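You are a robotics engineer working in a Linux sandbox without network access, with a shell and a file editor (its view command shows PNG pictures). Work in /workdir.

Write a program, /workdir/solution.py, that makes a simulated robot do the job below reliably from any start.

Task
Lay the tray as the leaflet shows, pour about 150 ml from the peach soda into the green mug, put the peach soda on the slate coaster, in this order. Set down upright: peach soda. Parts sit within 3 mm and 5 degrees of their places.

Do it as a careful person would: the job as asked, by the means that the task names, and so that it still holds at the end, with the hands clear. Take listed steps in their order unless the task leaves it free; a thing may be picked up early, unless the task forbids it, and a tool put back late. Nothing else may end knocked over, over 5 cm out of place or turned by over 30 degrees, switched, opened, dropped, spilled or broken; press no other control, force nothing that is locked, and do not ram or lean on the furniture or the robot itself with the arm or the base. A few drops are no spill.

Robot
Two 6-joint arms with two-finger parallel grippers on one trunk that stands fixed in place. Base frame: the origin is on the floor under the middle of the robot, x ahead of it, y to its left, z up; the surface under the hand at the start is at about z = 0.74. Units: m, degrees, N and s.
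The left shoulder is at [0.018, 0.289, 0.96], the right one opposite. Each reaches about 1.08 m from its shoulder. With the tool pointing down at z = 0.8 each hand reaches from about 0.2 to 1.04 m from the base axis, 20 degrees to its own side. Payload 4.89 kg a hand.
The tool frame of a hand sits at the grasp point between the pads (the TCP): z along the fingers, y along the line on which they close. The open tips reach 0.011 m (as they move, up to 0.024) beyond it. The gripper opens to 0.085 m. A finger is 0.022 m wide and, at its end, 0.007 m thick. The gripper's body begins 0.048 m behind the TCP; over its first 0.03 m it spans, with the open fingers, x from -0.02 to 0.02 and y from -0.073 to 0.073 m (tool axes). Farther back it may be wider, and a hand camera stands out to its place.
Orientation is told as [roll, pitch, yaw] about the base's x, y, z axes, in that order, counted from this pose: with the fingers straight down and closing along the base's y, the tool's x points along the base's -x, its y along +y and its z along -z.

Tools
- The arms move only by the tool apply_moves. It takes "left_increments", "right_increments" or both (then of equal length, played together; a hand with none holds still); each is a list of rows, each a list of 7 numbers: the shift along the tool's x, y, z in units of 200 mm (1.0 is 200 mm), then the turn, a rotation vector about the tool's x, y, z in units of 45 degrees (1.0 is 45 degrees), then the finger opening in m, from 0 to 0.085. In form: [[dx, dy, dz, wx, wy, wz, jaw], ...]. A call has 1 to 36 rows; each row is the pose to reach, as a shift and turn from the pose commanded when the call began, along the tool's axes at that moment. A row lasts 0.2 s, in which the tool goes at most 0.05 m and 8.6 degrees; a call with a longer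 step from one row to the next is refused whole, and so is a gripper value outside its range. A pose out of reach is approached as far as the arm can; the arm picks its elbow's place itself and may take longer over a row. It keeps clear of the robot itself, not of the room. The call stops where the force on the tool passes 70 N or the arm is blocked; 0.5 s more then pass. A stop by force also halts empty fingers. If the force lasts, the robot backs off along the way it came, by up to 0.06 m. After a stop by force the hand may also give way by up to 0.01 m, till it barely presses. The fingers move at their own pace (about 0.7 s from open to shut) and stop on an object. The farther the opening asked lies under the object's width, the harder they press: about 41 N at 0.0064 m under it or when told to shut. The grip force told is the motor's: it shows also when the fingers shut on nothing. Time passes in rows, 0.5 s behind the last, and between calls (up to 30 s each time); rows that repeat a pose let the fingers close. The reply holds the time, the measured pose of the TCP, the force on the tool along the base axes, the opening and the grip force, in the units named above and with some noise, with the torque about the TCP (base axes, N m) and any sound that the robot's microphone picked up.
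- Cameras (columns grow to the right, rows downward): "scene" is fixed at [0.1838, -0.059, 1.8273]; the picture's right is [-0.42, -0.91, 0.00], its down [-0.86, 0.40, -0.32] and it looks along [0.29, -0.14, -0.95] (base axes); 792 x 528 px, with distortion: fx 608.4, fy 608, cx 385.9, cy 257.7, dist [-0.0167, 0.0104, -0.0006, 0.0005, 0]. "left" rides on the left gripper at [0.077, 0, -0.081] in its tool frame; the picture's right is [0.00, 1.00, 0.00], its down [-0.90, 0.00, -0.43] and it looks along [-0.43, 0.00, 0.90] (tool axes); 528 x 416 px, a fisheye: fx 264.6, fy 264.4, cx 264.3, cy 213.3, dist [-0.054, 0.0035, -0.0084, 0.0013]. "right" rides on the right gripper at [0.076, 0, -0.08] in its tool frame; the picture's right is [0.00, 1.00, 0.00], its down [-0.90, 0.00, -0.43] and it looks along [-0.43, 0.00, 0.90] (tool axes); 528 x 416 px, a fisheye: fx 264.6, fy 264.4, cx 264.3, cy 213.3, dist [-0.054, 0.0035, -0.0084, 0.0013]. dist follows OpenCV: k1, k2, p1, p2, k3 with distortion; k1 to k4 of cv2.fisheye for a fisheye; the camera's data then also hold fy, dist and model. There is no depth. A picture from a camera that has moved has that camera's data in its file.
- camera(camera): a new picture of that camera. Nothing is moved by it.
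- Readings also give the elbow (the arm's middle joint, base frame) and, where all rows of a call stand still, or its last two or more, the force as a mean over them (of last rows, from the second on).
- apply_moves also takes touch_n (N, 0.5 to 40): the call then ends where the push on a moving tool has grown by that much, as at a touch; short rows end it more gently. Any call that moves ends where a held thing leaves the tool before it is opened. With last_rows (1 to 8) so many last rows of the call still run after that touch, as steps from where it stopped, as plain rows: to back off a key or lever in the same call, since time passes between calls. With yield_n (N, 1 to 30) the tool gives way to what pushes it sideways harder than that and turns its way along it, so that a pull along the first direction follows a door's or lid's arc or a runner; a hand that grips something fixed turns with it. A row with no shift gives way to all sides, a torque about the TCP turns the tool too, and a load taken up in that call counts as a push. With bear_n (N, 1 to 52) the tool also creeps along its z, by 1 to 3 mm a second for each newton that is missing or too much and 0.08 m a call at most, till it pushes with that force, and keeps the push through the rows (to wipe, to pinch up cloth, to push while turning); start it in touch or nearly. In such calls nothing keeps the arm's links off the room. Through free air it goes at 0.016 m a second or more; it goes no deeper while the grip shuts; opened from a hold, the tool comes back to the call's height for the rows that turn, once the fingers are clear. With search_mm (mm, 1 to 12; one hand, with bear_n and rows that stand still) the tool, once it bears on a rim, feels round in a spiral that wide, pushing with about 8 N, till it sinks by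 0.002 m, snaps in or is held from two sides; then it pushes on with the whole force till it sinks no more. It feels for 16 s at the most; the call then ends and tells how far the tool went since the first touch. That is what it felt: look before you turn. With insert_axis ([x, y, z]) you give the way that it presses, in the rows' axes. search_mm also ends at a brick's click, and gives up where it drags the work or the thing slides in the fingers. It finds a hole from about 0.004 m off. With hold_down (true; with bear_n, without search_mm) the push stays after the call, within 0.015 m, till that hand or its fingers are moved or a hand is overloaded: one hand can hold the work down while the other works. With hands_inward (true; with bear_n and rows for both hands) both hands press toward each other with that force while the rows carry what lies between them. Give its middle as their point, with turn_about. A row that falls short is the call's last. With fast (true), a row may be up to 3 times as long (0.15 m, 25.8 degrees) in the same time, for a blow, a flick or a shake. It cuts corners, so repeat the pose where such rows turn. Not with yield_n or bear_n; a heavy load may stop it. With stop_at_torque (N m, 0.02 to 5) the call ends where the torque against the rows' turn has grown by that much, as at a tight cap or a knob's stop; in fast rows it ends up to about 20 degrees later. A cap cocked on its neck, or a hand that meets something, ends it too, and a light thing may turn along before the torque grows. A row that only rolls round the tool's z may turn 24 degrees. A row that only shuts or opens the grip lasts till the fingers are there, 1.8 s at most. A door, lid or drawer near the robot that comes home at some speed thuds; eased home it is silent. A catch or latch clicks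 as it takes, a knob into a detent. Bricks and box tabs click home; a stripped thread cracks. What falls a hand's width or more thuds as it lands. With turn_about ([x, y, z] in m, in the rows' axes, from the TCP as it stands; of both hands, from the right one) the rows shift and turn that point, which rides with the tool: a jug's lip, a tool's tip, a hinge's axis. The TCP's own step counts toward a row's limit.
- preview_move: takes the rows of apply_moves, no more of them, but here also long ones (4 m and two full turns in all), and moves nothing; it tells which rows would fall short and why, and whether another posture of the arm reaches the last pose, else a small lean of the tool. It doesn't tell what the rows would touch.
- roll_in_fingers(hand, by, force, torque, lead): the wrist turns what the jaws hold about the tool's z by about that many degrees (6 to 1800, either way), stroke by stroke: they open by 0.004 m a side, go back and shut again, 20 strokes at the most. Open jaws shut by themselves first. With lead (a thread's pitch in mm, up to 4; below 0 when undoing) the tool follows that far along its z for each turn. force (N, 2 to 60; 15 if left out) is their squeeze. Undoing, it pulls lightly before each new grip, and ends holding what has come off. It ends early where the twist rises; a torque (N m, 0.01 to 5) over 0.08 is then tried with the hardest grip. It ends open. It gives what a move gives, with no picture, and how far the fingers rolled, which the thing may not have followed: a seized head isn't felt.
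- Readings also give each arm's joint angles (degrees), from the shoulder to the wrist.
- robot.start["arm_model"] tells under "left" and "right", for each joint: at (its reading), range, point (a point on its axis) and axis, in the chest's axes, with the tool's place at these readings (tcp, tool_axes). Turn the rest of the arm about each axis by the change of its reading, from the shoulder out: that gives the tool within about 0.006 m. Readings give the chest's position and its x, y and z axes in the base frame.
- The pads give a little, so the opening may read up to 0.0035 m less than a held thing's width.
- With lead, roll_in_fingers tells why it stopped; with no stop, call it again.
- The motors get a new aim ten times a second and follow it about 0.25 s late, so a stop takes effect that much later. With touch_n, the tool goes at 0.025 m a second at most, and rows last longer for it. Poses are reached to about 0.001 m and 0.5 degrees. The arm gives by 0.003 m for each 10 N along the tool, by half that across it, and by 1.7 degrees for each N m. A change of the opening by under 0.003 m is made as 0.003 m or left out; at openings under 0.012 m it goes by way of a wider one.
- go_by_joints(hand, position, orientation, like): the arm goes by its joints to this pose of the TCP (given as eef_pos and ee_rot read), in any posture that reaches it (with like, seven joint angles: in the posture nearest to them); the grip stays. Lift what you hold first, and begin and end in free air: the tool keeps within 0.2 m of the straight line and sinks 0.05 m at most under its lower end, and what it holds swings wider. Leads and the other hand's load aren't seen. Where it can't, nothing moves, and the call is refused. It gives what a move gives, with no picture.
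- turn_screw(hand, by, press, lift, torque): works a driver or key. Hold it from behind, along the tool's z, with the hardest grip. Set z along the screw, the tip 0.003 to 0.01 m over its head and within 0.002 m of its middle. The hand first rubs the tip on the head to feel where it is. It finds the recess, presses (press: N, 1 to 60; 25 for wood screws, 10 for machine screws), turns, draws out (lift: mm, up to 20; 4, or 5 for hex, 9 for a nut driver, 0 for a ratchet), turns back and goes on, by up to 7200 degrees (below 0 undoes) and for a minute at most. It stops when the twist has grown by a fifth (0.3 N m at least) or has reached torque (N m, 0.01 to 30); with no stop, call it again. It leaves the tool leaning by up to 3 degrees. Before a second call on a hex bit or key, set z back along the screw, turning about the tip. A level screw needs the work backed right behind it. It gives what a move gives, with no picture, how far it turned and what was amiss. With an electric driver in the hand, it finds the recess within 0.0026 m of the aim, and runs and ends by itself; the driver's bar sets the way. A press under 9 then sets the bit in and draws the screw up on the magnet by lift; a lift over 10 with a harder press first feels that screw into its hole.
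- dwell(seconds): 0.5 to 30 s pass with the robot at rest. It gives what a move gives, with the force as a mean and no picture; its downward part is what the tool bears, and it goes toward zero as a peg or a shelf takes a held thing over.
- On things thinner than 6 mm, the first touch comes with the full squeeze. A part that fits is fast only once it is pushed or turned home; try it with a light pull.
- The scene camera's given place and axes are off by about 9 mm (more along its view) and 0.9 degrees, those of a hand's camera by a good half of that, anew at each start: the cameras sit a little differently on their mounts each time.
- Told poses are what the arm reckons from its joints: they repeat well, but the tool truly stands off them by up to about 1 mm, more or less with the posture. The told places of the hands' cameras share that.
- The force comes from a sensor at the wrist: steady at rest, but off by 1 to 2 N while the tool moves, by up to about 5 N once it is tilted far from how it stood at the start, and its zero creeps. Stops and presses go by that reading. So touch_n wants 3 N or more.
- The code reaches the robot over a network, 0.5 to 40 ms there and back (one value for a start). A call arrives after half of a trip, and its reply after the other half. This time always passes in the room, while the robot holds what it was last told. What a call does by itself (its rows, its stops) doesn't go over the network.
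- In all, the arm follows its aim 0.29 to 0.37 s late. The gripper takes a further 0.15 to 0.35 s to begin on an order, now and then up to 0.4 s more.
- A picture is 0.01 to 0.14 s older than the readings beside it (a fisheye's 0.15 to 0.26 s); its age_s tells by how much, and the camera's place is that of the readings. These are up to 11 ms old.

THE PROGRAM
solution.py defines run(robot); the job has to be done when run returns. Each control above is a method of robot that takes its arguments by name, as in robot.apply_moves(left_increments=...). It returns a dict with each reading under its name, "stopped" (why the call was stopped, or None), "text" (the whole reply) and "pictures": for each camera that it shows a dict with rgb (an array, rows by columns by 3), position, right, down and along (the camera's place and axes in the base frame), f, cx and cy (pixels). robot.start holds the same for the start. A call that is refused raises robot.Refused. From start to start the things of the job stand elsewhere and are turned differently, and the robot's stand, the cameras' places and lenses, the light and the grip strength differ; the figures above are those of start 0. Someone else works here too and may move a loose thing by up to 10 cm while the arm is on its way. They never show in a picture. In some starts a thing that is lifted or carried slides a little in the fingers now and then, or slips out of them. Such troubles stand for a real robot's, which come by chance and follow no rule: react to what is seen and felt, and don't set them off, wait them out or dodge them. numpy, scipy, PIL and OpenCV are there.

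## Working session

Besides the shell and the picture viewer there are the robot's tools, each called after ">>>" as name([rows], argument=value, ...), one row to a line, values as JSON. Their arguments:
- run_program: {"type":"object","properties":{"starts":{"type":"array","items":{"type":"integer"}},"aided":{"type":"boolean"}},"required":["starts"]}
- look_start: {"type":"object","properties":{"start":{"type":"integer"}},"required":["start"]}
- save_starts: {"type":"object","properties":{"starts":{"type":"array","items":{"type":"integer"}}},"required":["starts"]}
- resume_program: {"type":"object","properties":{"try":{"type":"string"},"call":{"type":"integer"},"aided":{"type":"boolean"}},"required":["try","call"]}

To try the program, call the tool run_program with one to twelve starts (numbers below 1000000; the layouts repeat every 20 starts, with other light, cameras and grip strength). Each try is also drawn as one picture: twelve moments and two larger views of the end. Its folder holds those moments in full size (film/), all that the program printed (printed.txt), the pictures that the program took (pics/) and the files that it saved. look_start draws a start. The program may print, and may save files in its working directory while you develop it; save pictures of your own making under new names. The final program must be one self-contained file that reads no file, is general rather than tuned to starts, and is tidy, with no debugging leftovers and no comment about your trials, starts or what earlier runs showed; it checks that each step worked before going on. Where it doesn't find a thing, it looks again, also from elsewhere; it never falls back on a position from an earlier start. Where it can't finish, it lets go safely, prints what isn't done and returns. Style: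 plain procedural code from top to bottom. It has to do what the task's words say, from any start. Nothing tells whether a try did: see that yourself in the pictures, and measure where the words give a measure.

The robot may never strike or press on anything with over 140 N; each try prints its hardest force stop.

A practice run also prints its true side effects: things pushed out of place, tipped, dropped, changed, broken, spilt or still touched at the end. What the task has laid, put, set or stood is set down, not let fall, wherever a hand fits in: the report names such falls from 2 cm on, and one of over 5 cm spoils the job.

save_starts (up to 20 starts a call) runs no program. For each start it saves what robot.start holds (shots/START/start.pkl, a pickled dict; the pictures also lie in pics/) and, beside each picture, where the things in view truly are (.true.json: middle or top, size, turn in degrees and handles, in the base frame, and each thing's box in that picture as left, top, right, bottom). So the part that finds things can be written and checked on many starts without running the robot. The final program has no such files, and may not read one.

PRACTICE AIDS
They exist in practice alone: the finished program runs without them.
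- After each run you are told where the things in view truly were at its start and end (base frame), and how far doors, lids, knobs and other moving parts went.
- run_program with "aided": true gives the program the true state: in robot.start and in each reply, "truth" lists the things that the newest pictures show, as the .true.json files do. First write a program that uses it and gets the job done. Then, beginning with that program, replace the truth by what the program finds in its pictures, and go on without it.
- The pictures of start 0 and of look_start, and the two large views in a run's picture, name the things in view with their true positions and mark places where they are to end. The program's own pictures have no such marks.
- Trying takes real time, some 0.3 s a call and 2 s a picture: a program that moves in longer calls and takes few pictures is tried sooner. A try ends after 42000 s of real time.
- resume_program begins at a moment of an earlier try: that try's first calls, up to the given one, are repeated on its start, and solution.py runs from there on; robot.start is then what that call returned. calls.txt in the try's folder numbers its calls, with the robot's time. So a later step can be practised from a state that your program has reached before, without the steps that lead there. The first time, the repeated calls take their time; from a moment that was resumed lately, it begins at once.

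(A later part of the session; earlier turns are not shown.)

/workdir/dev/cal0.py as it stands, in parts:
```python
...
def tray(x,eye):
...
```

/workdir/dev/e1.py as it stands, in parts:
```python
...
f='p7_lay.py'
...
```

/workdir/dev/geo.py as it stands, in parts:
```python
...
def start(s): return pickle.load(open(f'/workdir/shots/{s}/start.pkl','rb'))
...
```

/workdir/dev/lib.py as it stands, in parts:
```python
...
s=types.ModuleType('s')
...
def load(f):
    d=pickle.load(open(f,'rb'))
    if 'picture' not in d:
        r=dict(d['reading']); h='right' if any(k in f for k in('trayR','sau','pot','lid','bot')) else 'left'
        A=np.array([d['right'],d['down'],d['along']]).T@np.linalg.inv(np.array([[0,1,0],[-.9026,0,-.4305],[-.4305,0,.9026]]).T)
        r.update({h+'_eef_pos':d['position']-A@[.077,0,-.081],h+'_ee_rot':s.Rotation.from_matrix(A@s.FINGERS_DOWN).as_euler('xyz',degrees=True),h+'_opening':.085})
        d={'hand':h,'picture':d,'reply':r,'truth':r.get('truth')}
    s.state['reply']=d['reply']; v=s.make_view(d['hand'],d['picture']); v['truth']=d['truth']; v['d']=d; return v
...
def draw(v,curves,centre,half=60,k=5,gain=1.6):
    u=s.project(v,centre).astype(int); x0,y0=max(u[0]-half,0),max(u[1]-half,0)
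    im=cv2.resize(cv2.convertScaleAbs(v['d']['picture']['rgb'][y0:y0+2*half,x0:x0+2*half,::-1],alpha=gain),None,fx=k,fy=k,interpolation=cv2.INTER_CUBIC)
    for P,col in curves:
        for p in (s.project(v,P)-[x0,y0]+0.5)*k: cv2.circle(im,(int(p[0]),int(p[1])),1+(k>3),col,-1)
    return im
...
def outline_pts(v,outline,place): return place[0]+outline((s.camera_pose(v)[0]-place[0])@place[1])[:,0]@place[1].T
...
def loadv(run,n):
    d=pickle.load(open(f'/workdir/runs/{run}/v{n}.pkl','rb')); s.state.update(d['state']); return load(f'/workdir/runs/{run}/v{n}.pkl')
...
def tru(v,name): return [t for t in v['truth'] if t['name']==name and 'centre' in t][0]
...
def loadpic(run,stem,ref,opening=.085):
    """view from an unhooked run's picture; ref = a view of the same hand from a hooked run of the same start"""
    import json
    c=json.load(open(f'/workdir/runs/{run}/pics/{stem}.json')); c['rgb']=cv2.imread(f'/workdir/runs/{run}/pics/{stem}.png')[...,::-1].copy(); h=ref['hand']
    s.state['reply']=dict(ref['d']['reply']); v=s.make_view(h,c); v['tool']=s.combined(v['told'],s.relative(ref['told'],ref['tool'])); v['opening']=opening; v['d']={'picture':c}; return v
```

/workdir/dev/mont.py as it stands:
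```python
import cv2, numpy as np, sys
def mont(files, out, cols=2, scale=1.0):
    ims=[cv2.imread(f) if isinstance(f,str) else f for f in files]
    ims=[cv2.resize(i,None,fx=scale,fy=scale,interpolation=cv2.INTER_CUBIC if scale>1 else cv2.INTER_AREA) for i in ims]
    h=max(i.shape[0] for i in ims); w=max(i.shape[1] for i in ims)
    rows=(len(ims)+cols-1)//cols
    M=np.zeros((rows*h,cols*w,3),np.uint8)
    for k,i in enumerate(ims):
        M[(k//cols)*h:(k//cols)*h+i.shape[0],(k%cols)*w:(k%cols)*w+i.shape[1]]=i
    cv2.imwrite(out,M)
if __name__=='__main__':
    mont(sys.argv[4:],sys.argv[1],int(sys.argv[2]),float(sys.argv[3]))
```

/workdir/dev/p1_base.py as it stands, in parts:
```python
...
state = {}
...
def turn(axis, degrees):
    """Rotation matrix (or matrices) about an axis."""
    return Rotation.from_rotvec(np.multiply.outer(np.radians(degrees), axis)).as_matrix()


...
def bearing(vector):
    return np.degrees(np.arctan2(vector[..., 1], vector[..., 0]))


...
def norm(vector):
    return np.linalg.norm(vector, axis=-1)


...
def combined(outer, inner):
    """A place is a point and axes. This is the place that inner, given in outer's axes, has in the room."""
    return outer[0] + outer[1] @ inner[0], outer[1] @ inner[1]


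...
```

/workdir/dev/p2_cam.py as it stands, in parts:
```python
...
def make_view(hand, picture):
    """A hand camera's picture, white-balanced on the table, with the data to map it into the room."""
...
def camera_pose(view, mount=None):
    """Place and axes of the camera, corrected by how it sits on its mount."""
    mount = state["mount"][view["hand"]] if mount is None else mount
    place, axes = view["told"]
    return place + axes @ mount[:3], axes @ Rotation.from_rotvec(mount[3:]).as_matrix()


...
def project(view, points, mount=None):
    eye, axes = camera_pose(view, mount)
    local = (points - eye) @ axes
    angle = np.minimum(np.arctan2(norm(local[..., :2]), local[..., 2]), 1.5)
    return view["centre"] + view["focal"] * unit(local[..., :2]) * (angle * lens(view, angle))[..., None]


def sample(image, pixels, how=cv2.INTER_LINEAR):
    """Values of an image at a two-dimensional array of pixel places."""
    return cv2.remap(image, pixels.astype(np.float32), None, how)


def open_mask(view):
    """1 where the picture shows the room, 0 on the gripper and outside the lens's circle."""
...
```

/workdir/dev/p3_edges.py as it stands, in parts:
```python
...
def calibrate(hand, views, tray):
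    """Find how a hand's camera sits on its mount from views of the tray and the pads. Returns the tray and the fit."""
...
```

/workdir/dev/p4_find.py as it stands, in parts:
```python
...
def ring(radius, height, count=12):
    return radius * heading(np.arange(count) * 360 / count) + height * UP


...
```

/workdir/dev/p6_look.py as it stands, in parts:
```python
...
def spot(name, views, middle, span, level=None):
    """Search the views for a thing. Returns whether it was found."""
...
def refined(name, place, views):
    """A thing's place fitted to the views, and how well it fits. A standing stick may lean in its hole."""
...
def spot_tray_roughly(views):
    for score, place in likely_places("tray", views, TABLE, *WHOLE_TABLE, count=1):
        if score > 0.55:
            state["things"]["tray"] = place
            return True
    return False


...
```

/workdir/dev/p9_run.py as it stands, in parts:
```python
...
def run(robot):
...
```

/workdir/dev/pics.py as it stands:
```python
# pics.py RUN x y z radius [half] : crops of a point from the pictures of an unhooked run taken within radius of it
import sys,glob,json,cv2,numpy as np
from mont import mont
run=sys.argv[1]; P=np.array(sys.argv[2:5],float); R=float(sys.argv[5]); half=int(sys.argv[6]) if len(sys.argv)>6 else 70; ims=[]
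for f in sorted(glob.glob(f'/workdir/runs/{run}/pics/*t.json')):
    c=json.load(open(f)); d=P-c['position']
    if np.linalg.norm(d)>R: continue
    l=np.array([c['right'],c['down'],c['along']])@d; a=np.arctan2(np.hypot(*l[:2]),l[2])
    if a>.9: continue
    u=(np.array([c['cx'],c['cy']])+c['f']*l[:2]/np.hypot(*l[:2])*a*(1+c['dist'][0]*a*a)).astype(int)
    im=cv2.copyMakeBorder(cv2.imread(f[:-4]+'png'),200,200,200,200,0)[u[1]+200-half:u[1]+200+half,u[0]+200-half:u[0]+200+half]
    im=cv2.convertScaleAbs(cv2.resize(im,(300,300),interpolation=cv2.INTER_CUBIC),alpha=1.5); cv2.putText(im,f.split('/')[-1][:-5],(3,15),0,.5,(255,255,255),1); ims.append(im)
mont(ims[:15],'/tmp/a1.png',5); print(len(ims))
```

```bash
cd /workdir/dev && OMP_NUM_THREADS=1 python3 pics.py 030_start217 0.673 0.19 0.83 0.30 130; cat lib.py; cat hooks.py
```

```text
73
import glob,pickle,sys,types,os
import numpy as np, cv2
np.set_printoptions(suppress=True,precision=2,linewidth=220)
s=types.ModuleType('s')
exec(compile(''.join(open(f).read() for f in sorted(glob.glob('/workdir/dev/p[0-9]_*.py'))),'sol','exec'),s.__dict__)
s.state.update(mount={h:np.zeros(6) for h in s.HANDS},things={},pose={},jaw={})
def load(f):
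    d=pickle.load(open(f,'rb'))
    if 'picture' not in d:
        r=dict(d['reading']); h='right' if any(k in f for k in('trayR','sau','pot','lid','bot')) else 'left'
        A=np.array([d['right'],d['down'],d['along']]).T@np.linalg.inv(np.array([[0,1,0],[-.9026,0,-.4305],[-.4305,0,.9026]]).T)
        r.update({h+'_eef_pos':d['position']-A@[.077,0,-.081],h+'_ee_rot':s.Rotation.from_matrix(A@s.FINGERS_DOWN).as_euler('xyz',degrees=True),h+'_opening':.085})
        d={'hand':h,'picture':d,'reply':r,'truth':r.get('truth')}
    s.state['reply']=d['reply']; v=s.make_view(d['hand'],d['picture']); v['truth']=d['truth']; v['d']=d; return v
def truths(views):
    T={}
    for v in views:
        for t in v['truth'] or []:
            if 'centre' in t: T[(t['name'],round(t['centre'][1],1) if 'saucer' in t['name'] else 0)]=t
    return list(T.values())
def bgr(v,k=150): return np.clip(v['image'][...,::-1]*k,0,255).astype(np.uint8).copy()
def draw(v,curves,centre,half=60,k=5,gain=1.6):
    u=s.project(v,centre).astype(int); x0,y0=max(u[0]-half,0),max(u[1]-half,0)
    im=cv2.resize(cv2.convertScaleAbs(v['d']['picture']['rgb'][y0:y0+2*half,x0:x0+2*half,::-1],alpha=gain),None,fx=k,fy=k,interpolation=cv2.INTER_CUBIC)
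    for P,col in curves:
        for p in (s.project(v,P)-[x0,y0]+0.5)*k: cv2.circle(im,(int(p[0]),int(p[1])),1+(k>3),col,-1)
    return im
def mount0():
    c=pickle.load(open('/workdir/dev/cal0.pkl','rb')); s.state['mount']={'left':np.array(c[0])[:6],'right':np.array(c[1])[:6]}
def outline_pts(v,outline,place): return place[0]+outline((s.camera_pose(v)[0]-place[0])@place[1])[:,0]@place[1].T
from mont import mont
def loadv(run,n):
    d=pickle.load(open(f'/workdir/runs/{run}/v{n}.pkl','rb')); s.state.update(d['state']); return load(f'/workdir/runs/{run}/v{n}.pkl')
def views_before(run,pat):
    import re
    out=[];n=None
    for l in open(f'/workdir/runs/{run}/log.txt'):
        m=re.search(r'view v(\d+)',l)
        if m: n=int(m.group(1))
        elif re.search(pat,l) and n not in out: out.append(n)
    return out
def tru(v,name): return [t for t in v['truth'] if t['name']==name and 'centre' in t][0]
def drops(pat='014_*'):
    import re
    for d in sorted(glob.glob('/workdir/runs/'+pat)):
        for l in open(d+'/log.txt'):
            m=re.search(r'view v(\d+)',l)
            if m: n=int(m.group(1))
            if '!!FAILED' in l: name=re.search(r'FAILED (\w+ saucer|\w+)',l).group(1)
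            if '!!lies' in l: yield d.split('/')[-1],n,name,eval(l.split('!!lies')[1])
def parts(hand,poses):
    _, end, knuckle, wrist, facing = s.arm_joints(hand, poses)
    out = end - s.arm_base(hand)
    fold = s.SIDE[hand] * (s.tool_axes(poses)[:, :, 2] * s.heading(facing + 90)).sum(1)
    return np.array([s.norm(out),(out * s.heading(facing)).sum(1),np.minimum(wrist[:, 0], knuckle[:, 0]),fold,poses[:, 3] - facing]).T
def loadpic(run,stem,ref,opening=.085):
    """view from an unhooked run's picture; ref = a view of the same hand from a hooked run of the same start"""
    import json
    c=json.load(open(f'/workdir/runs/{run}/pics/{stem}.json')); c['rgb']=cv2.imread(f'/workdir/runs/{run}/pics/{stem}.png')[...,::-1].copy(); h=ref['hand']
    s.state['reply']=dict(ref['d']['reply']); v=s.make_view(h,c); v['tool']=s.combined(v['told'],s.relative(ref['told'],ref['tool'])); v['opening']=opening; v['d']={'picture':c}; return v

# ======== dev hooks
import pickle, time, traceback
np.set_printoptions(precision=1,suppress=True,linewidth=200)
DEV={'n':0,'truth':None,'last':{}}
NM={'saucer':'cork saucer','pot':'olive pot','lid':'olive pot lid','mug':'green mug','lime':'lime slice','block':'straw block','coaster':'slate coaster','bottle':'peach soda','tray':'drinks tray','straw':'steel straw','stirrer':'stirrer','pick':'olive pick'}
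MID={'saucer':(0,0,.008),'pot':(0,0,.025),'lid':(0,0,.016),'mug':(.0175,0,.044),'lime':(0,0,0),'block':(0,0,.018),'coaster':(0,0,.004),'bottle':(0,0,.107),'tray':(0,0,.0205),'straw':(0,0,.08),'stirrer':(0,0,.0705),'pick':(0,0,.0465)}
def log(*a):
    with open('log.txt','a') as f: print(f"{state['reply'].get('t',0):6.1f}",*a,file=f)
def versus(name,place=None):
    k=kind_of(name); place=state['things'].get(name) if place is None else place
    if place is None: return 'none'
    if k not in NM: return f"{place[0]*1000}"
    c=place[0]+place[1]@MID[k]; L=[t for t in DEV['truth'] or [] if t['name']==NM[k] and 'centre' in t]
    s=f"{c*1000} tilt {tilt_of(place):.1f} yaw {bearing(place[1][:,0]):.1f}"
    if not L: return s
    t=min(L,key=lambda t:norm(t['centre']-c))
    return s+f" | err {(c-t['centre'])*1000} ttilt {t['tilt']}"+(f" tyaw {t['yaw']}" if k in('mug','lime') else '')
def wrapped(fn,after=None,before=None):
    f=globals()[fn]
    def g(*a,**k):
        if before: before(*a,**k)
        r=f(*a,**k)
        if after: after(r,*a,**k)
        return r
    globals()[fn]=g
def take_view(hand):
    r=state['robot'].camera(camera=hand); DEV['n']+=1; DEV['truth']=r.get('truth')
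    pickle.dump({'hand':hand,'picture':dict(r['pictures'][hand]),'reply':{k:v for k,v in state['reply'].items() if k not in('pictures','truth')},'truth':r.get('truth'),
                 'state':{k:v for k,v in state.items() if k not in('robot','reply')}},open(f"v{DEV['n']}.pkl",'wb'))
    log(f"view v{DEV['n']}",hand)
    for t in DEV['truth'] or []:
        if 'centre' in t and 'saucer' not in t['name'] and 'slat' not in t['name']:
            o=DEV['last'].get(t['name']); DEV['last'][t['name']]=np.array(t['centre'])
            if o is not None and norm(o-t['centre'])>0.004 and t['name'] not in [NM[kind_of(n)] for n in set(state['taken'])-state['laid']]+[DEV.get('cur')]: log('!!MOVED',t['name'],o*1000,t['centre'],t['tilt'])
    return make_view(hand,r['pictures'][hand])
def _mv(r,hand,corners,**k):
    DEV['truth']=state['reply'].get('truth')
    if hand in state['load']:
        n,held=state['load'][hand]; c=combined(measured(hand),held); c=c[0]+c[1]@MID[kind_of(n)]
        L=[t for t in DEV['truth'] or [] if t['name']==NM[kind_of(n)] and 'centre' in t]
        if L:
            t=min(L,key=lambda t:norm(t['centre']-c)); d=(t['centre']-measured(hand)[0])@measured(hand)[1]*1000
            if DEV.get('inhand',(0,))[0]==n and norm(d-DEV['inhand'][1])>1.9: log('!!SLID',n,d-DEV['inhand'][1],'ttilt',t['tilt'])
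            DEV['inhand']=n,d
    elif not state['load']: DEV.pop('inhand',0)
    snd=[l for l in state['reply']['text'].split('\n') if not l.startswith(('left_','right_','chest','t:','left joints','right joints'))and 'as much as was asked' not in l and l.strip()]
    if r or snd or 'touch_n' in k: log('  move',hand,'off',(measured(hand)[0]-corners[-1][:3])*1000,'F',reading(hand,'ft_force'),'TOUCH' if r and 'as much as' in r else '','!!'+' '.join(snd)[:300] if snd else '')
wrapped('move',_mv)
wrapped('fit_outline',lambda r,*a,**k:DEV.update(q=r[1]))
wrapped('set_jaw',lambda r,hand,o:log('  jaw',hand,round(o*1000,1),round(r*1000,1),'N',reading(hand,'grip_force')))
wrapped('calibrate',lambda r,hand,*a:log('calibrate',hand,state['mount'][hand]*1000,round(r[1],2)))
wrapped('spot',lambda r,name,*a,**k:log('spot',name,r,versus(name)))
wrapped('still_there',lambda r,name,*a,**k:log('  there' if r else '!!NOT there',name,f"q {DEV['q']:.2f}",versus(name)))
wrapped('plan_grip',lambda r,name,*a:len(a)>1 and log('plan',name,round(r[0]),r[1:]))
wrapped('search_outline',lambda r,*a,**k:DEV.update(q=r[1]))
wrapped('best_fallen',lambda r,name,g,v,l:log('!!fallen',name,len(v),versus(name,r) if r else None))
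wrapped('take',lambda r,name:DEV.update(cur=NM[kind_of(name)]))
wrapped('check_load',lambda r,hand,*a:log('  load',state['load'][hand][0],f"q {DEV['q']:.2f}",'d',(state['load'][hand][1][0]-DEV['held'])*1000,versus(state['load'][hand][0],combined(measured(hand),state['load'][hand][1]))),lambda hand,*a:DEV.update(held=state['load'][hand][1][0]))
wrapped('lower',lambda r,hand,pose,*a:log('  lower' if r else '!!lower failed',(measured(hand)[0]-pose[:3])*1000,pose[3:]))
wrapped('misplacement',lambda r,hand,name,*a:log('SITS' if r<.6 else '!!SITS NOT',name,round(r,2),(state['things'][name][0]-goal_of(name)[0])*1000,f"tilt {tilt_of(state['things'][name]):.1f}"))
wrapped('route',lambda r,hand,*a:log('  route',hand,len(r),'z',round(r[0][2],3),'to',r[-1]*[1000,1000,1000,1,1,1]))
wrapped('ml_in_mug',lambda r,*a:log('  ML',round(r,1),'real',round(time.time()-DEV['t0'])))
wrapped('tilt_bottle',lambda r,h,y,b,**k:log('  tilt',round(b,1),'real',round(time.time()-DEV['t0'])))
wrapped('lid_is_down',lambda r,h:log('  lid down' if r else '!!LID COCKED',versus('lid')))
wrapped('put_back',before=lambda h:log('!!put back'))
DEV['t0']=time.time()
_run=run
def run(robot):
    _run(robot); log('END')
```

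View /tmp/a1.png

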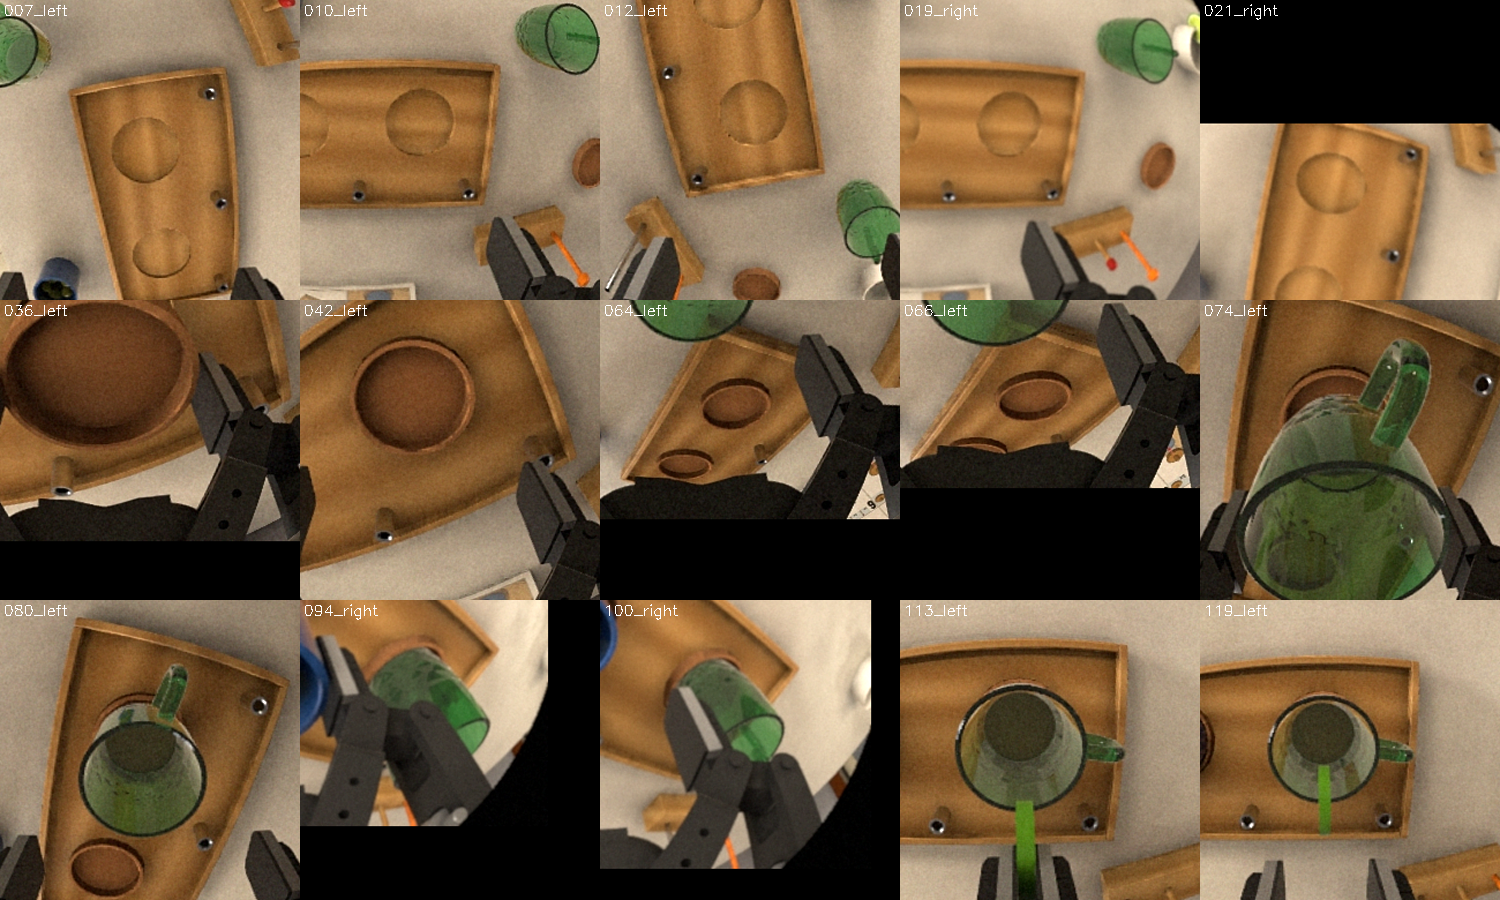

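>>> save_starts(starts=[217])

```text
shots/217: start.pkl, pics/000_scene.true.json, pics/000_right.true.json, pics/000_left.true.json
```

```bash
cd /workdir/dev && cat >> lib.py <<'EOF'
def unhooked(run):
    """calibrates from an unhooked run's pictures (needs shots/START); returns get(stem,opening)"""
    n=run.split('start')[1]; st=pickle.load(open(f'/workdir/shots/{n}/start.pkl','rb')); s.state['reply']=st
    ref={h:dict(s.make_view(h,st['pictures'][h]),d={'reply':st}) for h in s.HANDS}
    s.state.update(mount={h:np.zeros(6) for h in s.HANDS},things={},taken={},laid=set(),load={})
    get=lambda stem,opening=.085: loadpic(run,stem,ref[stem.split('_')[1]],opening)
    for h in s.HANDS:
        V=[get(f.split('/')[-1][:-5]) for f in sorted(glob.glob(f'/workdir/runs/{run}/pics/*_{h}.json'))[1:5]]
        s.spot_tray_roughly(V[-3:]); tray,q=s.calibrate(h,V,s.state['things']['tray']); s.state['things']['tray']=tray; print(h,q,tray[0]*1000,s.state['mount'][h]*1000)
    return get
EOF
cat > t29.py <<'EOF'
from lib import *
get=unhooked('030_start217'); T=s.state['things']; ims=[]
V=[get(k) for k in('002_left','007_left','010_left','012_left','005_right','016_right','019_right','021_right')]
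print(s.spot('mug',V,*s.WHOLE_TABLE),T['mug'][0]*1000,s.bearing(T['mug'][1][:,0]))
for k in('064_left','066_left'):
    v=get(k); p,q=s.refined('mug',T['mug'],[v]); T['mug']=p; print(k,p[0]*1000,s.bearing(p[1][:,0]),q)
    ims.append(draw(v,[(outline_pts(v,s.mug_outline,p),(0,0,255))],p[0]+p[1]@[.03,0,.08],80,3))
g=s.combined(T['tray'],(np.array([-.017,.072,.013]),s.turn(s.UP,90)))
for k in('080_left','113_left','119_left'):
    v=get(k,.085 if k[1]=='8' else .035); p,q=s.refined('mug',g,[v]); print(k,p[0]*1000,s.bearing(p[1][:,0]),q)
    ims.append(draw(v,[(outline_pts(v,s.mug_outline,p),(0,0,255))],p[0]+p[1]@[.03,0,.08],80,3))
mont(ims,'/tmp/a1.png',3)
EOF
OMP_NUM_THREADS=1 python3 t29.py
```

```text
left 0.9893162393162394 [689.09  99.66 740.  ] [-2.62  3.21 -0.81  3.56  8.75 13.81]
right 0.9786324786324786 [689.48  99.97 740.  ] [ 1.88  2.17 -0.76  5.39  2.6   3.7 ]
True [556.08 314.96 740.  ] 98.88193254224453
064_left [557.18 314.08 740.  ] 101.42289984079581 0.8541666666666666
066_left [557.19 313.99 740.  ] 103.53646401151919 0.8541666666666666
080_left [672.25 170.62 753.  ] 89.17864230749096 0.7708333333333334
113_left [673.04 171.77 753.  ] 90.75299023648161 0.8020833333333334
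119_left [672.8  171.44 753.  ] 90.01122143013173 0.8229166666666666
```

View /tmp/a1.png

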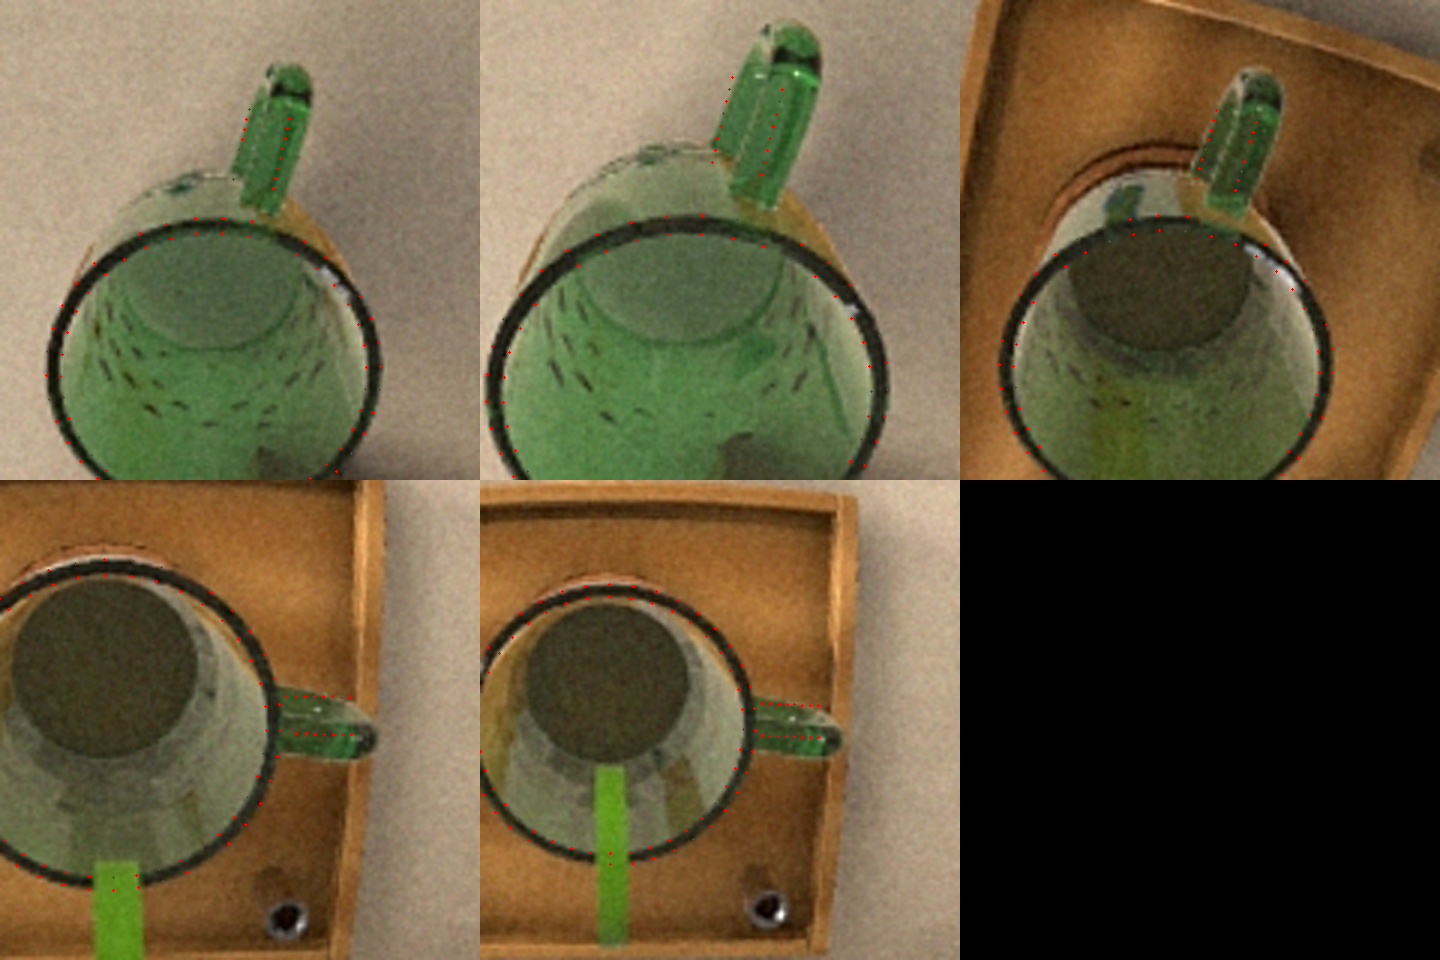

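```bash
cd /workdir/dev
cat > t30.py <<'EOF'
# collect mug views with truth
from lib import *
import re
out=[]
for d in sorted(glob.glob('/workdir/runs/0[12]*_start*')):
    run=d.split('/')[-1]
    if int(run[:3])<16 or not os.path.exists(d+'/log.txt'): continue
    n=None; seen=set(); k=0
    for l in open(d+'/log.txt'):
        m=re.search(r'view v(\d+)',l)
        if m: n=int(m.group(1))
        elif re.search(r'(there|load) mug',l) and n not in seen and k<6:
            seen.add(n); k+=1
            try: v=loadv(run,n); t=tru(v,'green mug')
            except Exception as e: continue
            if t['tilt']>3: continue
            out.append((run,n,'load' if 'load mug' in l else k,t['centre'],t['yaw']))
print(len(out)); print(t); pickle.dump(out,open('mugs.pkl','wb'))
EOF
OMP_NUM_THREADS=1 python3 t30.py; cat t28.py; ls ../runs/004_start0/*.pkl | grep mug
```

```text
267
{'name': 'green mug', 'centre': [0.537, 0.301, 0.784], 'size': [0.109, 0.074, 0.088], 'yaw': -119.0, 'tilt': 0, 'foot_top_z': [0.74, 0.828]}
from lib import *
ims=[]
for r in range(140,148):
    run=f'029_start{r}'
    for n,nm in zip(views_before(run,'!!lies'),('lime slice','green mug')):
        if nm!=sys.argv[1]: continue
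        for k in (n-2,n-1,n):
            v=loadv(run,k); t=tru(v,nm); h=int(sys.argv[2]); im=draw(v,[],np.array(t['centre']),half=h,k=130//h,gain=1.4); ims.append(cv2.resize(im,(260,260)))
        print(r,{a:b for a,b in t.items() if a not in('name','box')})
cv2.imwrite(sys.argv[3],np.vstack([np.hstack(ims[i:i+6]) for i in range(0,24,6)]))
../runs/004_start0/mug0.pkl
../runs/004_start0/mug1.pkl
../runs/004_start0/mug2.pkl
../runs/004_start0/mug3.pkl
../runs/004_start0/mug4.pkl
```

```bash
cd /workdir/dev && cat > t31.py <<'EOF'
# rectify the handle's plane from side views of the mug
from lib import *
M=pickle.load(open('mugs.pkl','rb')); ims=[]
for run in sorted({m[0] for m in M})[:40]:
    for n in range(1,9):
        v=loadv(run,n); loadv(run,10)
        try: t=tru(v,'green mug')
        except: continue
        A=s.turn(s.UP,t['yaw']); foot=np.array(t['centre'])-A@[.0175,0,.044]; e=(s.camera_pose(v)[0]-foot)@A
        if abs(e[1])>.13 and np.linalg.norm(e)<.4 and e[0]>0.0 and len(ims)<8:
            (foot,_),q=s.refined('mug',(foot,A),[v])
            xs=np.arange(.02,.085,.0002); zs=np.arange(.095,-.005,-.0002)
            P=np.stack(np.broadcast_arrays(xs[None],0*xs[None],zs[:,None]),-1)
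            im=np.clip(s.sample(v['image'],s.project(v,foot+P@A.T),cv2.INTER_CUBIC)[...,::-1]*180,0,255).astype(np.uint8).copy()
            for x in range(0,325,50): im[:,x]//=2
            for z in range(25,500,50): im[z]//=2
            ims.append(im); print(run,n,e)
mont(ims,'/tmp/a1.png',4)
EOF
OMP_NUM_THREADS=1 python3 t31.py
```

```text
Traceback (most recent call last):
  File "/workdir/dev/t31.py", line 18, in <module>
    mont(ims,'/tmp/a1.png',4)
    ~~~~^^^^^^^^^^^^^^^^^^^^^
  File "/workdir/dev/mont.py", line 5, in mont
    h=max(i.shape[0] for i in ims); w=max(i.shape[1] for i in ims)
ValueError: max() iterable argument is empty
```

View /tmp/a1.png

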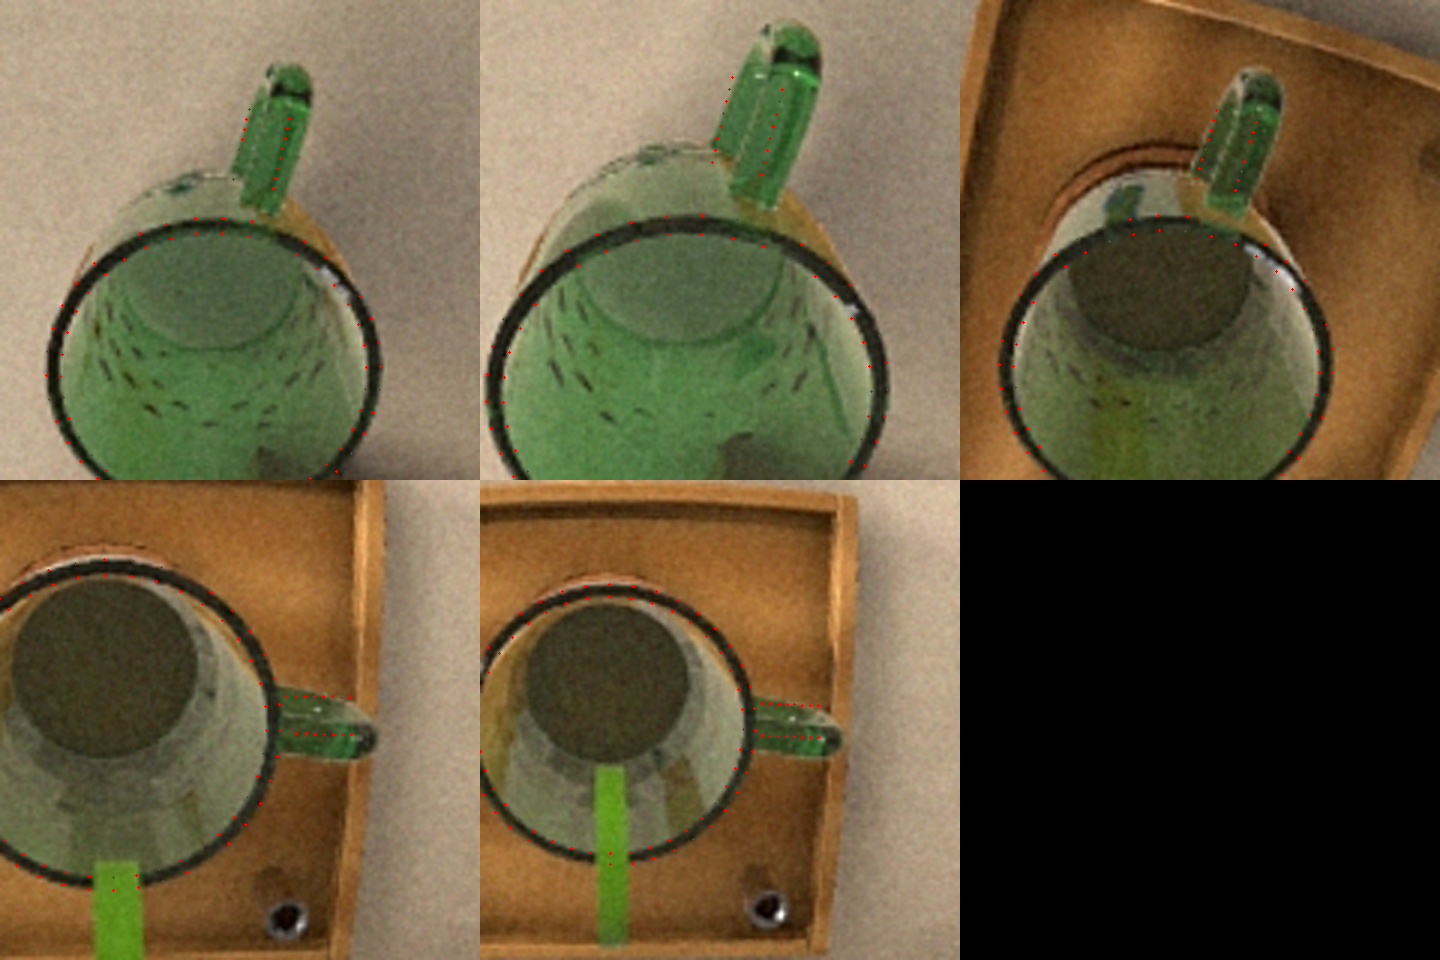

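```bash
cd /workdir/dev && sed -i 's/for n in range(1,9):/for n in range(1,17):/; s/\[:40\]:/:/; s/if abs(e\[1\])>.13 and np.linalg.norm(e)<.4 and e\[0\]>0.0 and len(ims)<8:/if abs(e[1])>.45*e[2] and np.linalg.norm(e)<.36 and e[0]>-0.01 and len(ims)<8 and s.sample(s.open_mask(v),s.project(v,foot+s.ring(.07,.05))[None]).min()>.9:/' t31.py && OMP_NUM_THREADS=1 python3 t31.py
```

```text
Traceback (most recent call last):
  File "/workdir/dev/t31.py", line 18, in <module>
    mont(ims,'/tmp/a1.png',4)
    ~~~~^^^^^^^^^^^^^^^^^^^^^
  File "/workdir/dev/mont.py", line 5, in mont
    h=max(i.shape[0] for i in ims); w=max(i.shape[1] for i in ims)
ValueError: max() iterable argument is empty
```

View /tmp/a1.png

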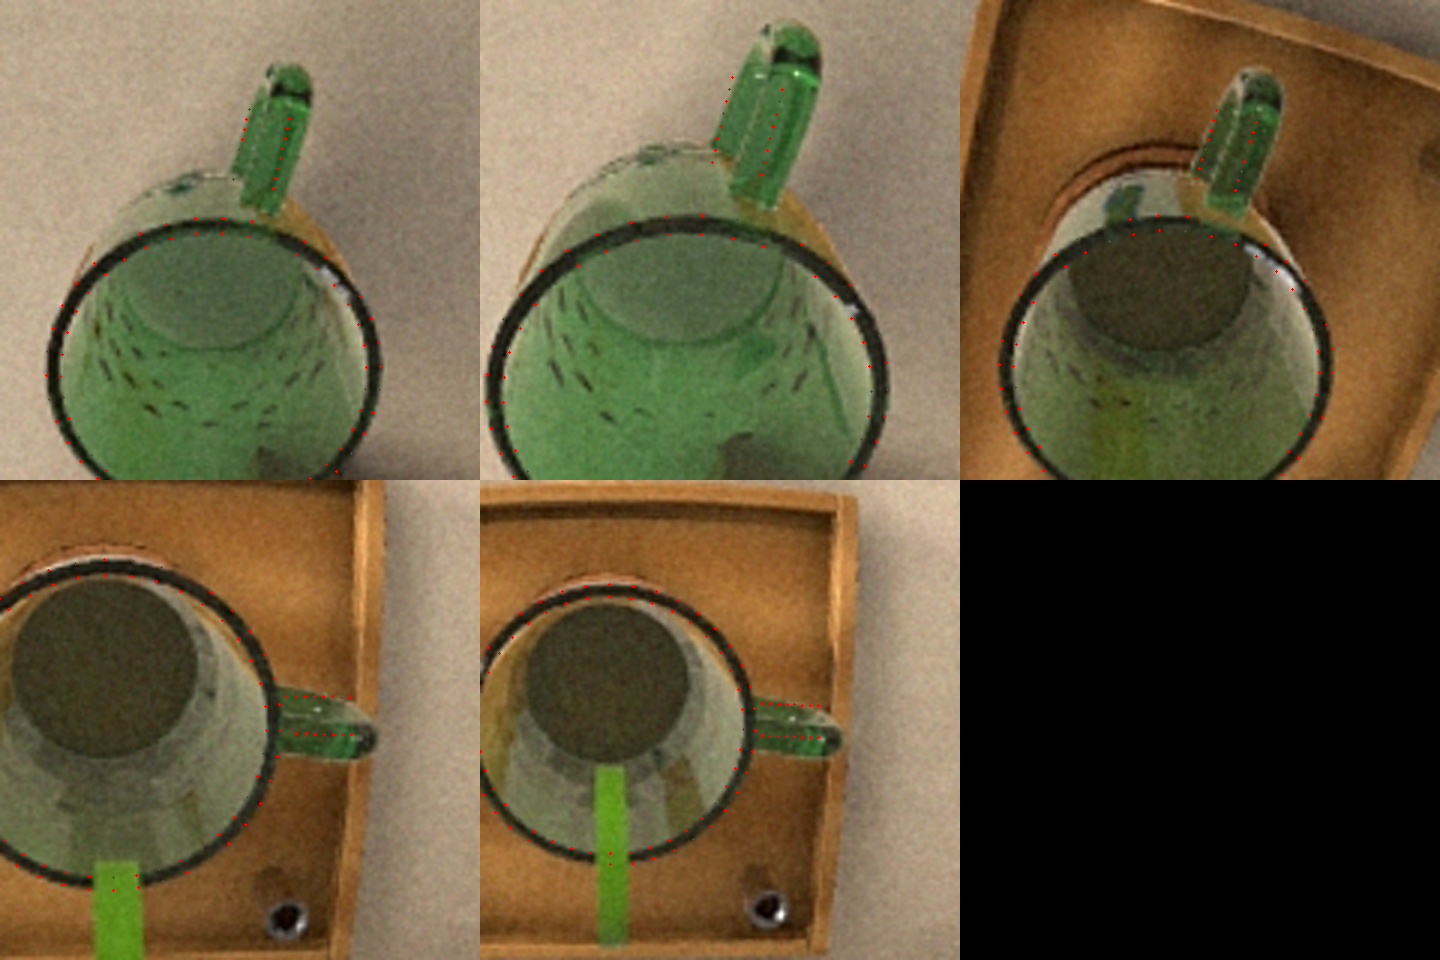

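```bash
cd /workdir/dev && cat > /tmp/q.py <<'EOF'
import sys; sys.path.insert(0,'/workdir/dev')
from lib import *
M=pickle.load(open('mugs.pkl','rb')); print(sorted({m[0] for m in M}))
for run in sorted({m[0] for m in M})[:2]:
    for n in range(1,9):
        v=loadv(run,n)
        L=[t for t in v['truth'] if t['name']=='green mug']
        print(run,n,L[:1],s.camera_pose(v)[0])
EOF
OMP_NUM_THREADS=1 python3 /tmp/q.py | cut -c1-400; cat t31.py | sed -n 3,11p
```

```text
['016_start69', '016_start70', '016_start71', '016_start72', '016_start73', '016_start74', '016_start75', '016_start76', '016_start77', '016_start88', '017_start100', '017_start101', '017_start102', '017_start103', '017_start104', '017_start105', '017_start106', '017_start107', '017_start108', '017_start109', '018_start110', '018_start111', '018_start112', '018_start113', '018_start114', '018_star
016_start69 1 [{'name': 'green mug', 'centre': [0.75, 0.432, 0.784], 'size': [0.109, 0.074, 0.088], 'yaw': 105.0, 'tilt': 0, 'foot_top_z': [0.74, 0.828]}] [0.58 0.4  1.16]
016_start69 2 [{'name': 'green mug', 'centre': [0.75, 0.432, 0.784], 'size': [0.109, 0.074, 0.088], 'yaw': 105.0, 'tilt': 0, 'foot_top_z': [0.74, 0.828]}] [ 0.58 -0.32  1.16]
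016_start69 3 [{'name': 'green mug', 'centre': [0.75, 0.432, 0.784], 'size': [0.109, 0.074, 0.088], 'yaw': 105.0, 'tilt': 0, 'foot_top_z': [0.74, 0.828]}] [0.71 0.19 1.1 ]
016_start69 4 [{'name': 'green mug', 'centre': [0.75, 0.432, 0.784], 'size': [0.109, 0.074, 0.088], 'yaw': 105.0, 'tilt': 0, 'foot_top_z': [0.74, 0.828]}] [0.62 0.07 1.08]
016_start69 5 [{'name': 'green mug', 'centre': [0.75, 0.432, 0.784], 'size': [0.109, 0.074, 0.088], 'yaw': 105.0, 'tilt': 0, 'foot_top_z': [0.74, 0.828]}] [0.68 0.04 1.1 ]
016_start69 6 [{'name': 'green mug', 'centre': [0.75, 0.432, 0.784], 'size': [0.109, 0.074, 0.088], 'yaw': 105.0, 'tilt': 0, 'foot_top_z': [0.74, 0.828]}] [ 0.71 -0.1   1.1 ]
016_start69 7 [{'name': 'green mug', 'centre': [0.75, 0.432, 0.784], 'size': [0.109, 0.074, 0.088], 'yaw': 105.0, 'tilt': 0, 'foot_top_z': [0.74, 0.828]}] [0.62 0.02 1.08]
016_start69 8 [{'name': 'green mug', 'centre': [0.75, 0.432, 0.784], 'size': [0.109, 0.074, 0.088], 'yaw': 105.0, 'tilt': 0, 'foot_top_z': [0.74, 0.828]}] [0.69 0.05 1.1 ]
016_start70 1 [{'name': 'green mug', 'centre': [0.387, 0.266, 0.784], 'size': [0.109, 0.074, 0.088], 'yaw': -2.0, 'tilt': 0, 'foot_top_z': [0.74, 0.828]}] [0.38 0.36 1.16]
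016_start70 2 [{'name': 'green mug', 'centre': [0.387, 0.266, 0.784], 'size': [0.109, 0.074, 0.088], 'yaw': -2.0, 'tilt': 0, 'foot_top_z': [0.74, 0.828]}] [ 0.38 -0.36  1.16]
016_start70 3 [{'name': 'green mug', 'centre': [0.387, 0.266, 0.784], 'size': [0.109, 0.074, 0.088], 'yaw': -2.0, 'tilt': 0, 'foot_top_z': [0.74, 0.828]}] [0.51 0.16 1.1 ]
016_start70 4 [{'name': 'green mug', 'centre': [0.387, 0.266, 0.784], 'size': [0.109, 0.074, 0.088], 'yaw': -2.0, 'tilt': 0, 'foot_top_z': [0.74, 0.828]}] [0.42 0.03 1.08]
016_start70 5 [{'name': 'green mug', 'centre': [0.387, 0.266, 0.784], 'size': [0.109, 0.074, 0.088], 'yaw': -2.0, 'tilt': 0, 'foot_top_z': [0.74, 0.828]}] [0.48 0.01 1.1 ]
016_start70 6 [{'name': 'green mug', 'centre': [0.387, 0.266, 0.784], 'size': [0.109, 0.074, 0.088], 'yaw': -2.0, 'tilt': 0, 'foot_top_z': [0.74, 0.828]}] [ 0.51 -0.15  1.1 ]
016_start70 7 [{'name': 'green mug', 'centre': [0.387, 0.266, 0.784], 'size': [0.109, 0.074, 0.088], 'yaw': -2.0, 'tilt': 0, 'foot_top_z': [0.74, 0.828]}] [ 0.42 -0.03  1.08]
016_start70 8 [{'name': 'green mug', 'centre': [0.387, 0.266, 0.784], 'size': [0.109, 0.074, 0.088], 'yaw': -2.0, 'tilt': 0, 'foot_top_z': [0.74, 0.828]}] [ 0.49 -0.    1.1 ]
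M=pickle.load(open('mugs.pkl','rb')); ims=[]
for run in sorted({m[0] for m in M}):
    for n in range(1,17):
        v=loadv(run,n); loadv(run,10)
        try: t=tru(v,'green mug')
        except: continue
        A=s.turn(s.UP,t['yaw']); foot=np.array(t['centre'])-A@[.0175,0,.044]; e=(s.camera_pose(v)[0]-foot)@A
        if abs(e[1])>.45*e[2] and np.linalg.norm(e)<.36 and e[0]>-0.01 and len(ims)<8 and s.sample(s.open_mask(v),s.project(v,foot+s.ring(.07,.05))[None]).min()>.9:
            (foot,_),q=s.refined('mug',(foot,A),[v])
```

```bash
cd /workdir/dev && cat > t31.py <<'EOF'
# rectify the handle's plane from side views of the mug
from lib import *
M=pickle.load(open('mugs.pkl','rb')); ims=[]
for run in sorted({m[0] for m in M})[:30]:
    for n in range(1,17):
        v=loadv(run,n); s.state['mount']=pickle.load(open(f'/workdir/runs/{run}/v10.pkl','rb'))['state']['mount']
        try: t=tru(v,'green mug')
        except IndexError: continue
        A=s.turn(s.UP,t['yaw']); foot=np.array(t['centre'])-A@[.0175,0,.044]; e=(s.camera_pose(v)[0]-foot)@A
        if abs(e[1])/(e@e)>.8 and e[0]>-.5*abs(e[1]) and s.sample(s.open_mask(v),s.project(v,foot+A@[.05,0,0]+s.ring(.03,.05))[None]).min()>.9:
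            (foot,_),q=s.refined('mug',(foot,A),[v])
            xs=np.arange(.02,.085,.0002); zs=np.arange(.095,-.005,-.0002)
            P=np.stack(np.broadcast_arrays(xs[None],0*xs[None],zs[:,None]),-1)
            im=np.clip(s.sample(v['image'],s.project(v,foot+P@A.T),cv2.INTER_CUBIC)[...,::-1]*180,0,255).astype(np.uint8).copy()
            for x in range(0,325,50): im[:,x]//=2
            for z in range(25,500,50): im[z]//=2
            ims.append((abs(e[1])/(e@e),im))
ims.sort(key=lambda a:-a[0]); print([a[0] for a in ims[:8]],len(ims))
mont([a[1] for a in ims[:8]],'/tmp/a2.png',4)
EOF
OMP_NUM_THREADS=1 python3 t31.py
```

```text
[np.float64(2.6525569401314075), np.float64(2.600372557530353), np.float64(2.399756166422655), np.float64(2.322635426208355), np.float64(2.297450678250203), np.float64(2.128656251784049), np.float64(1.6101607537755998), np.float64(1.5849269948149127)] 42
```

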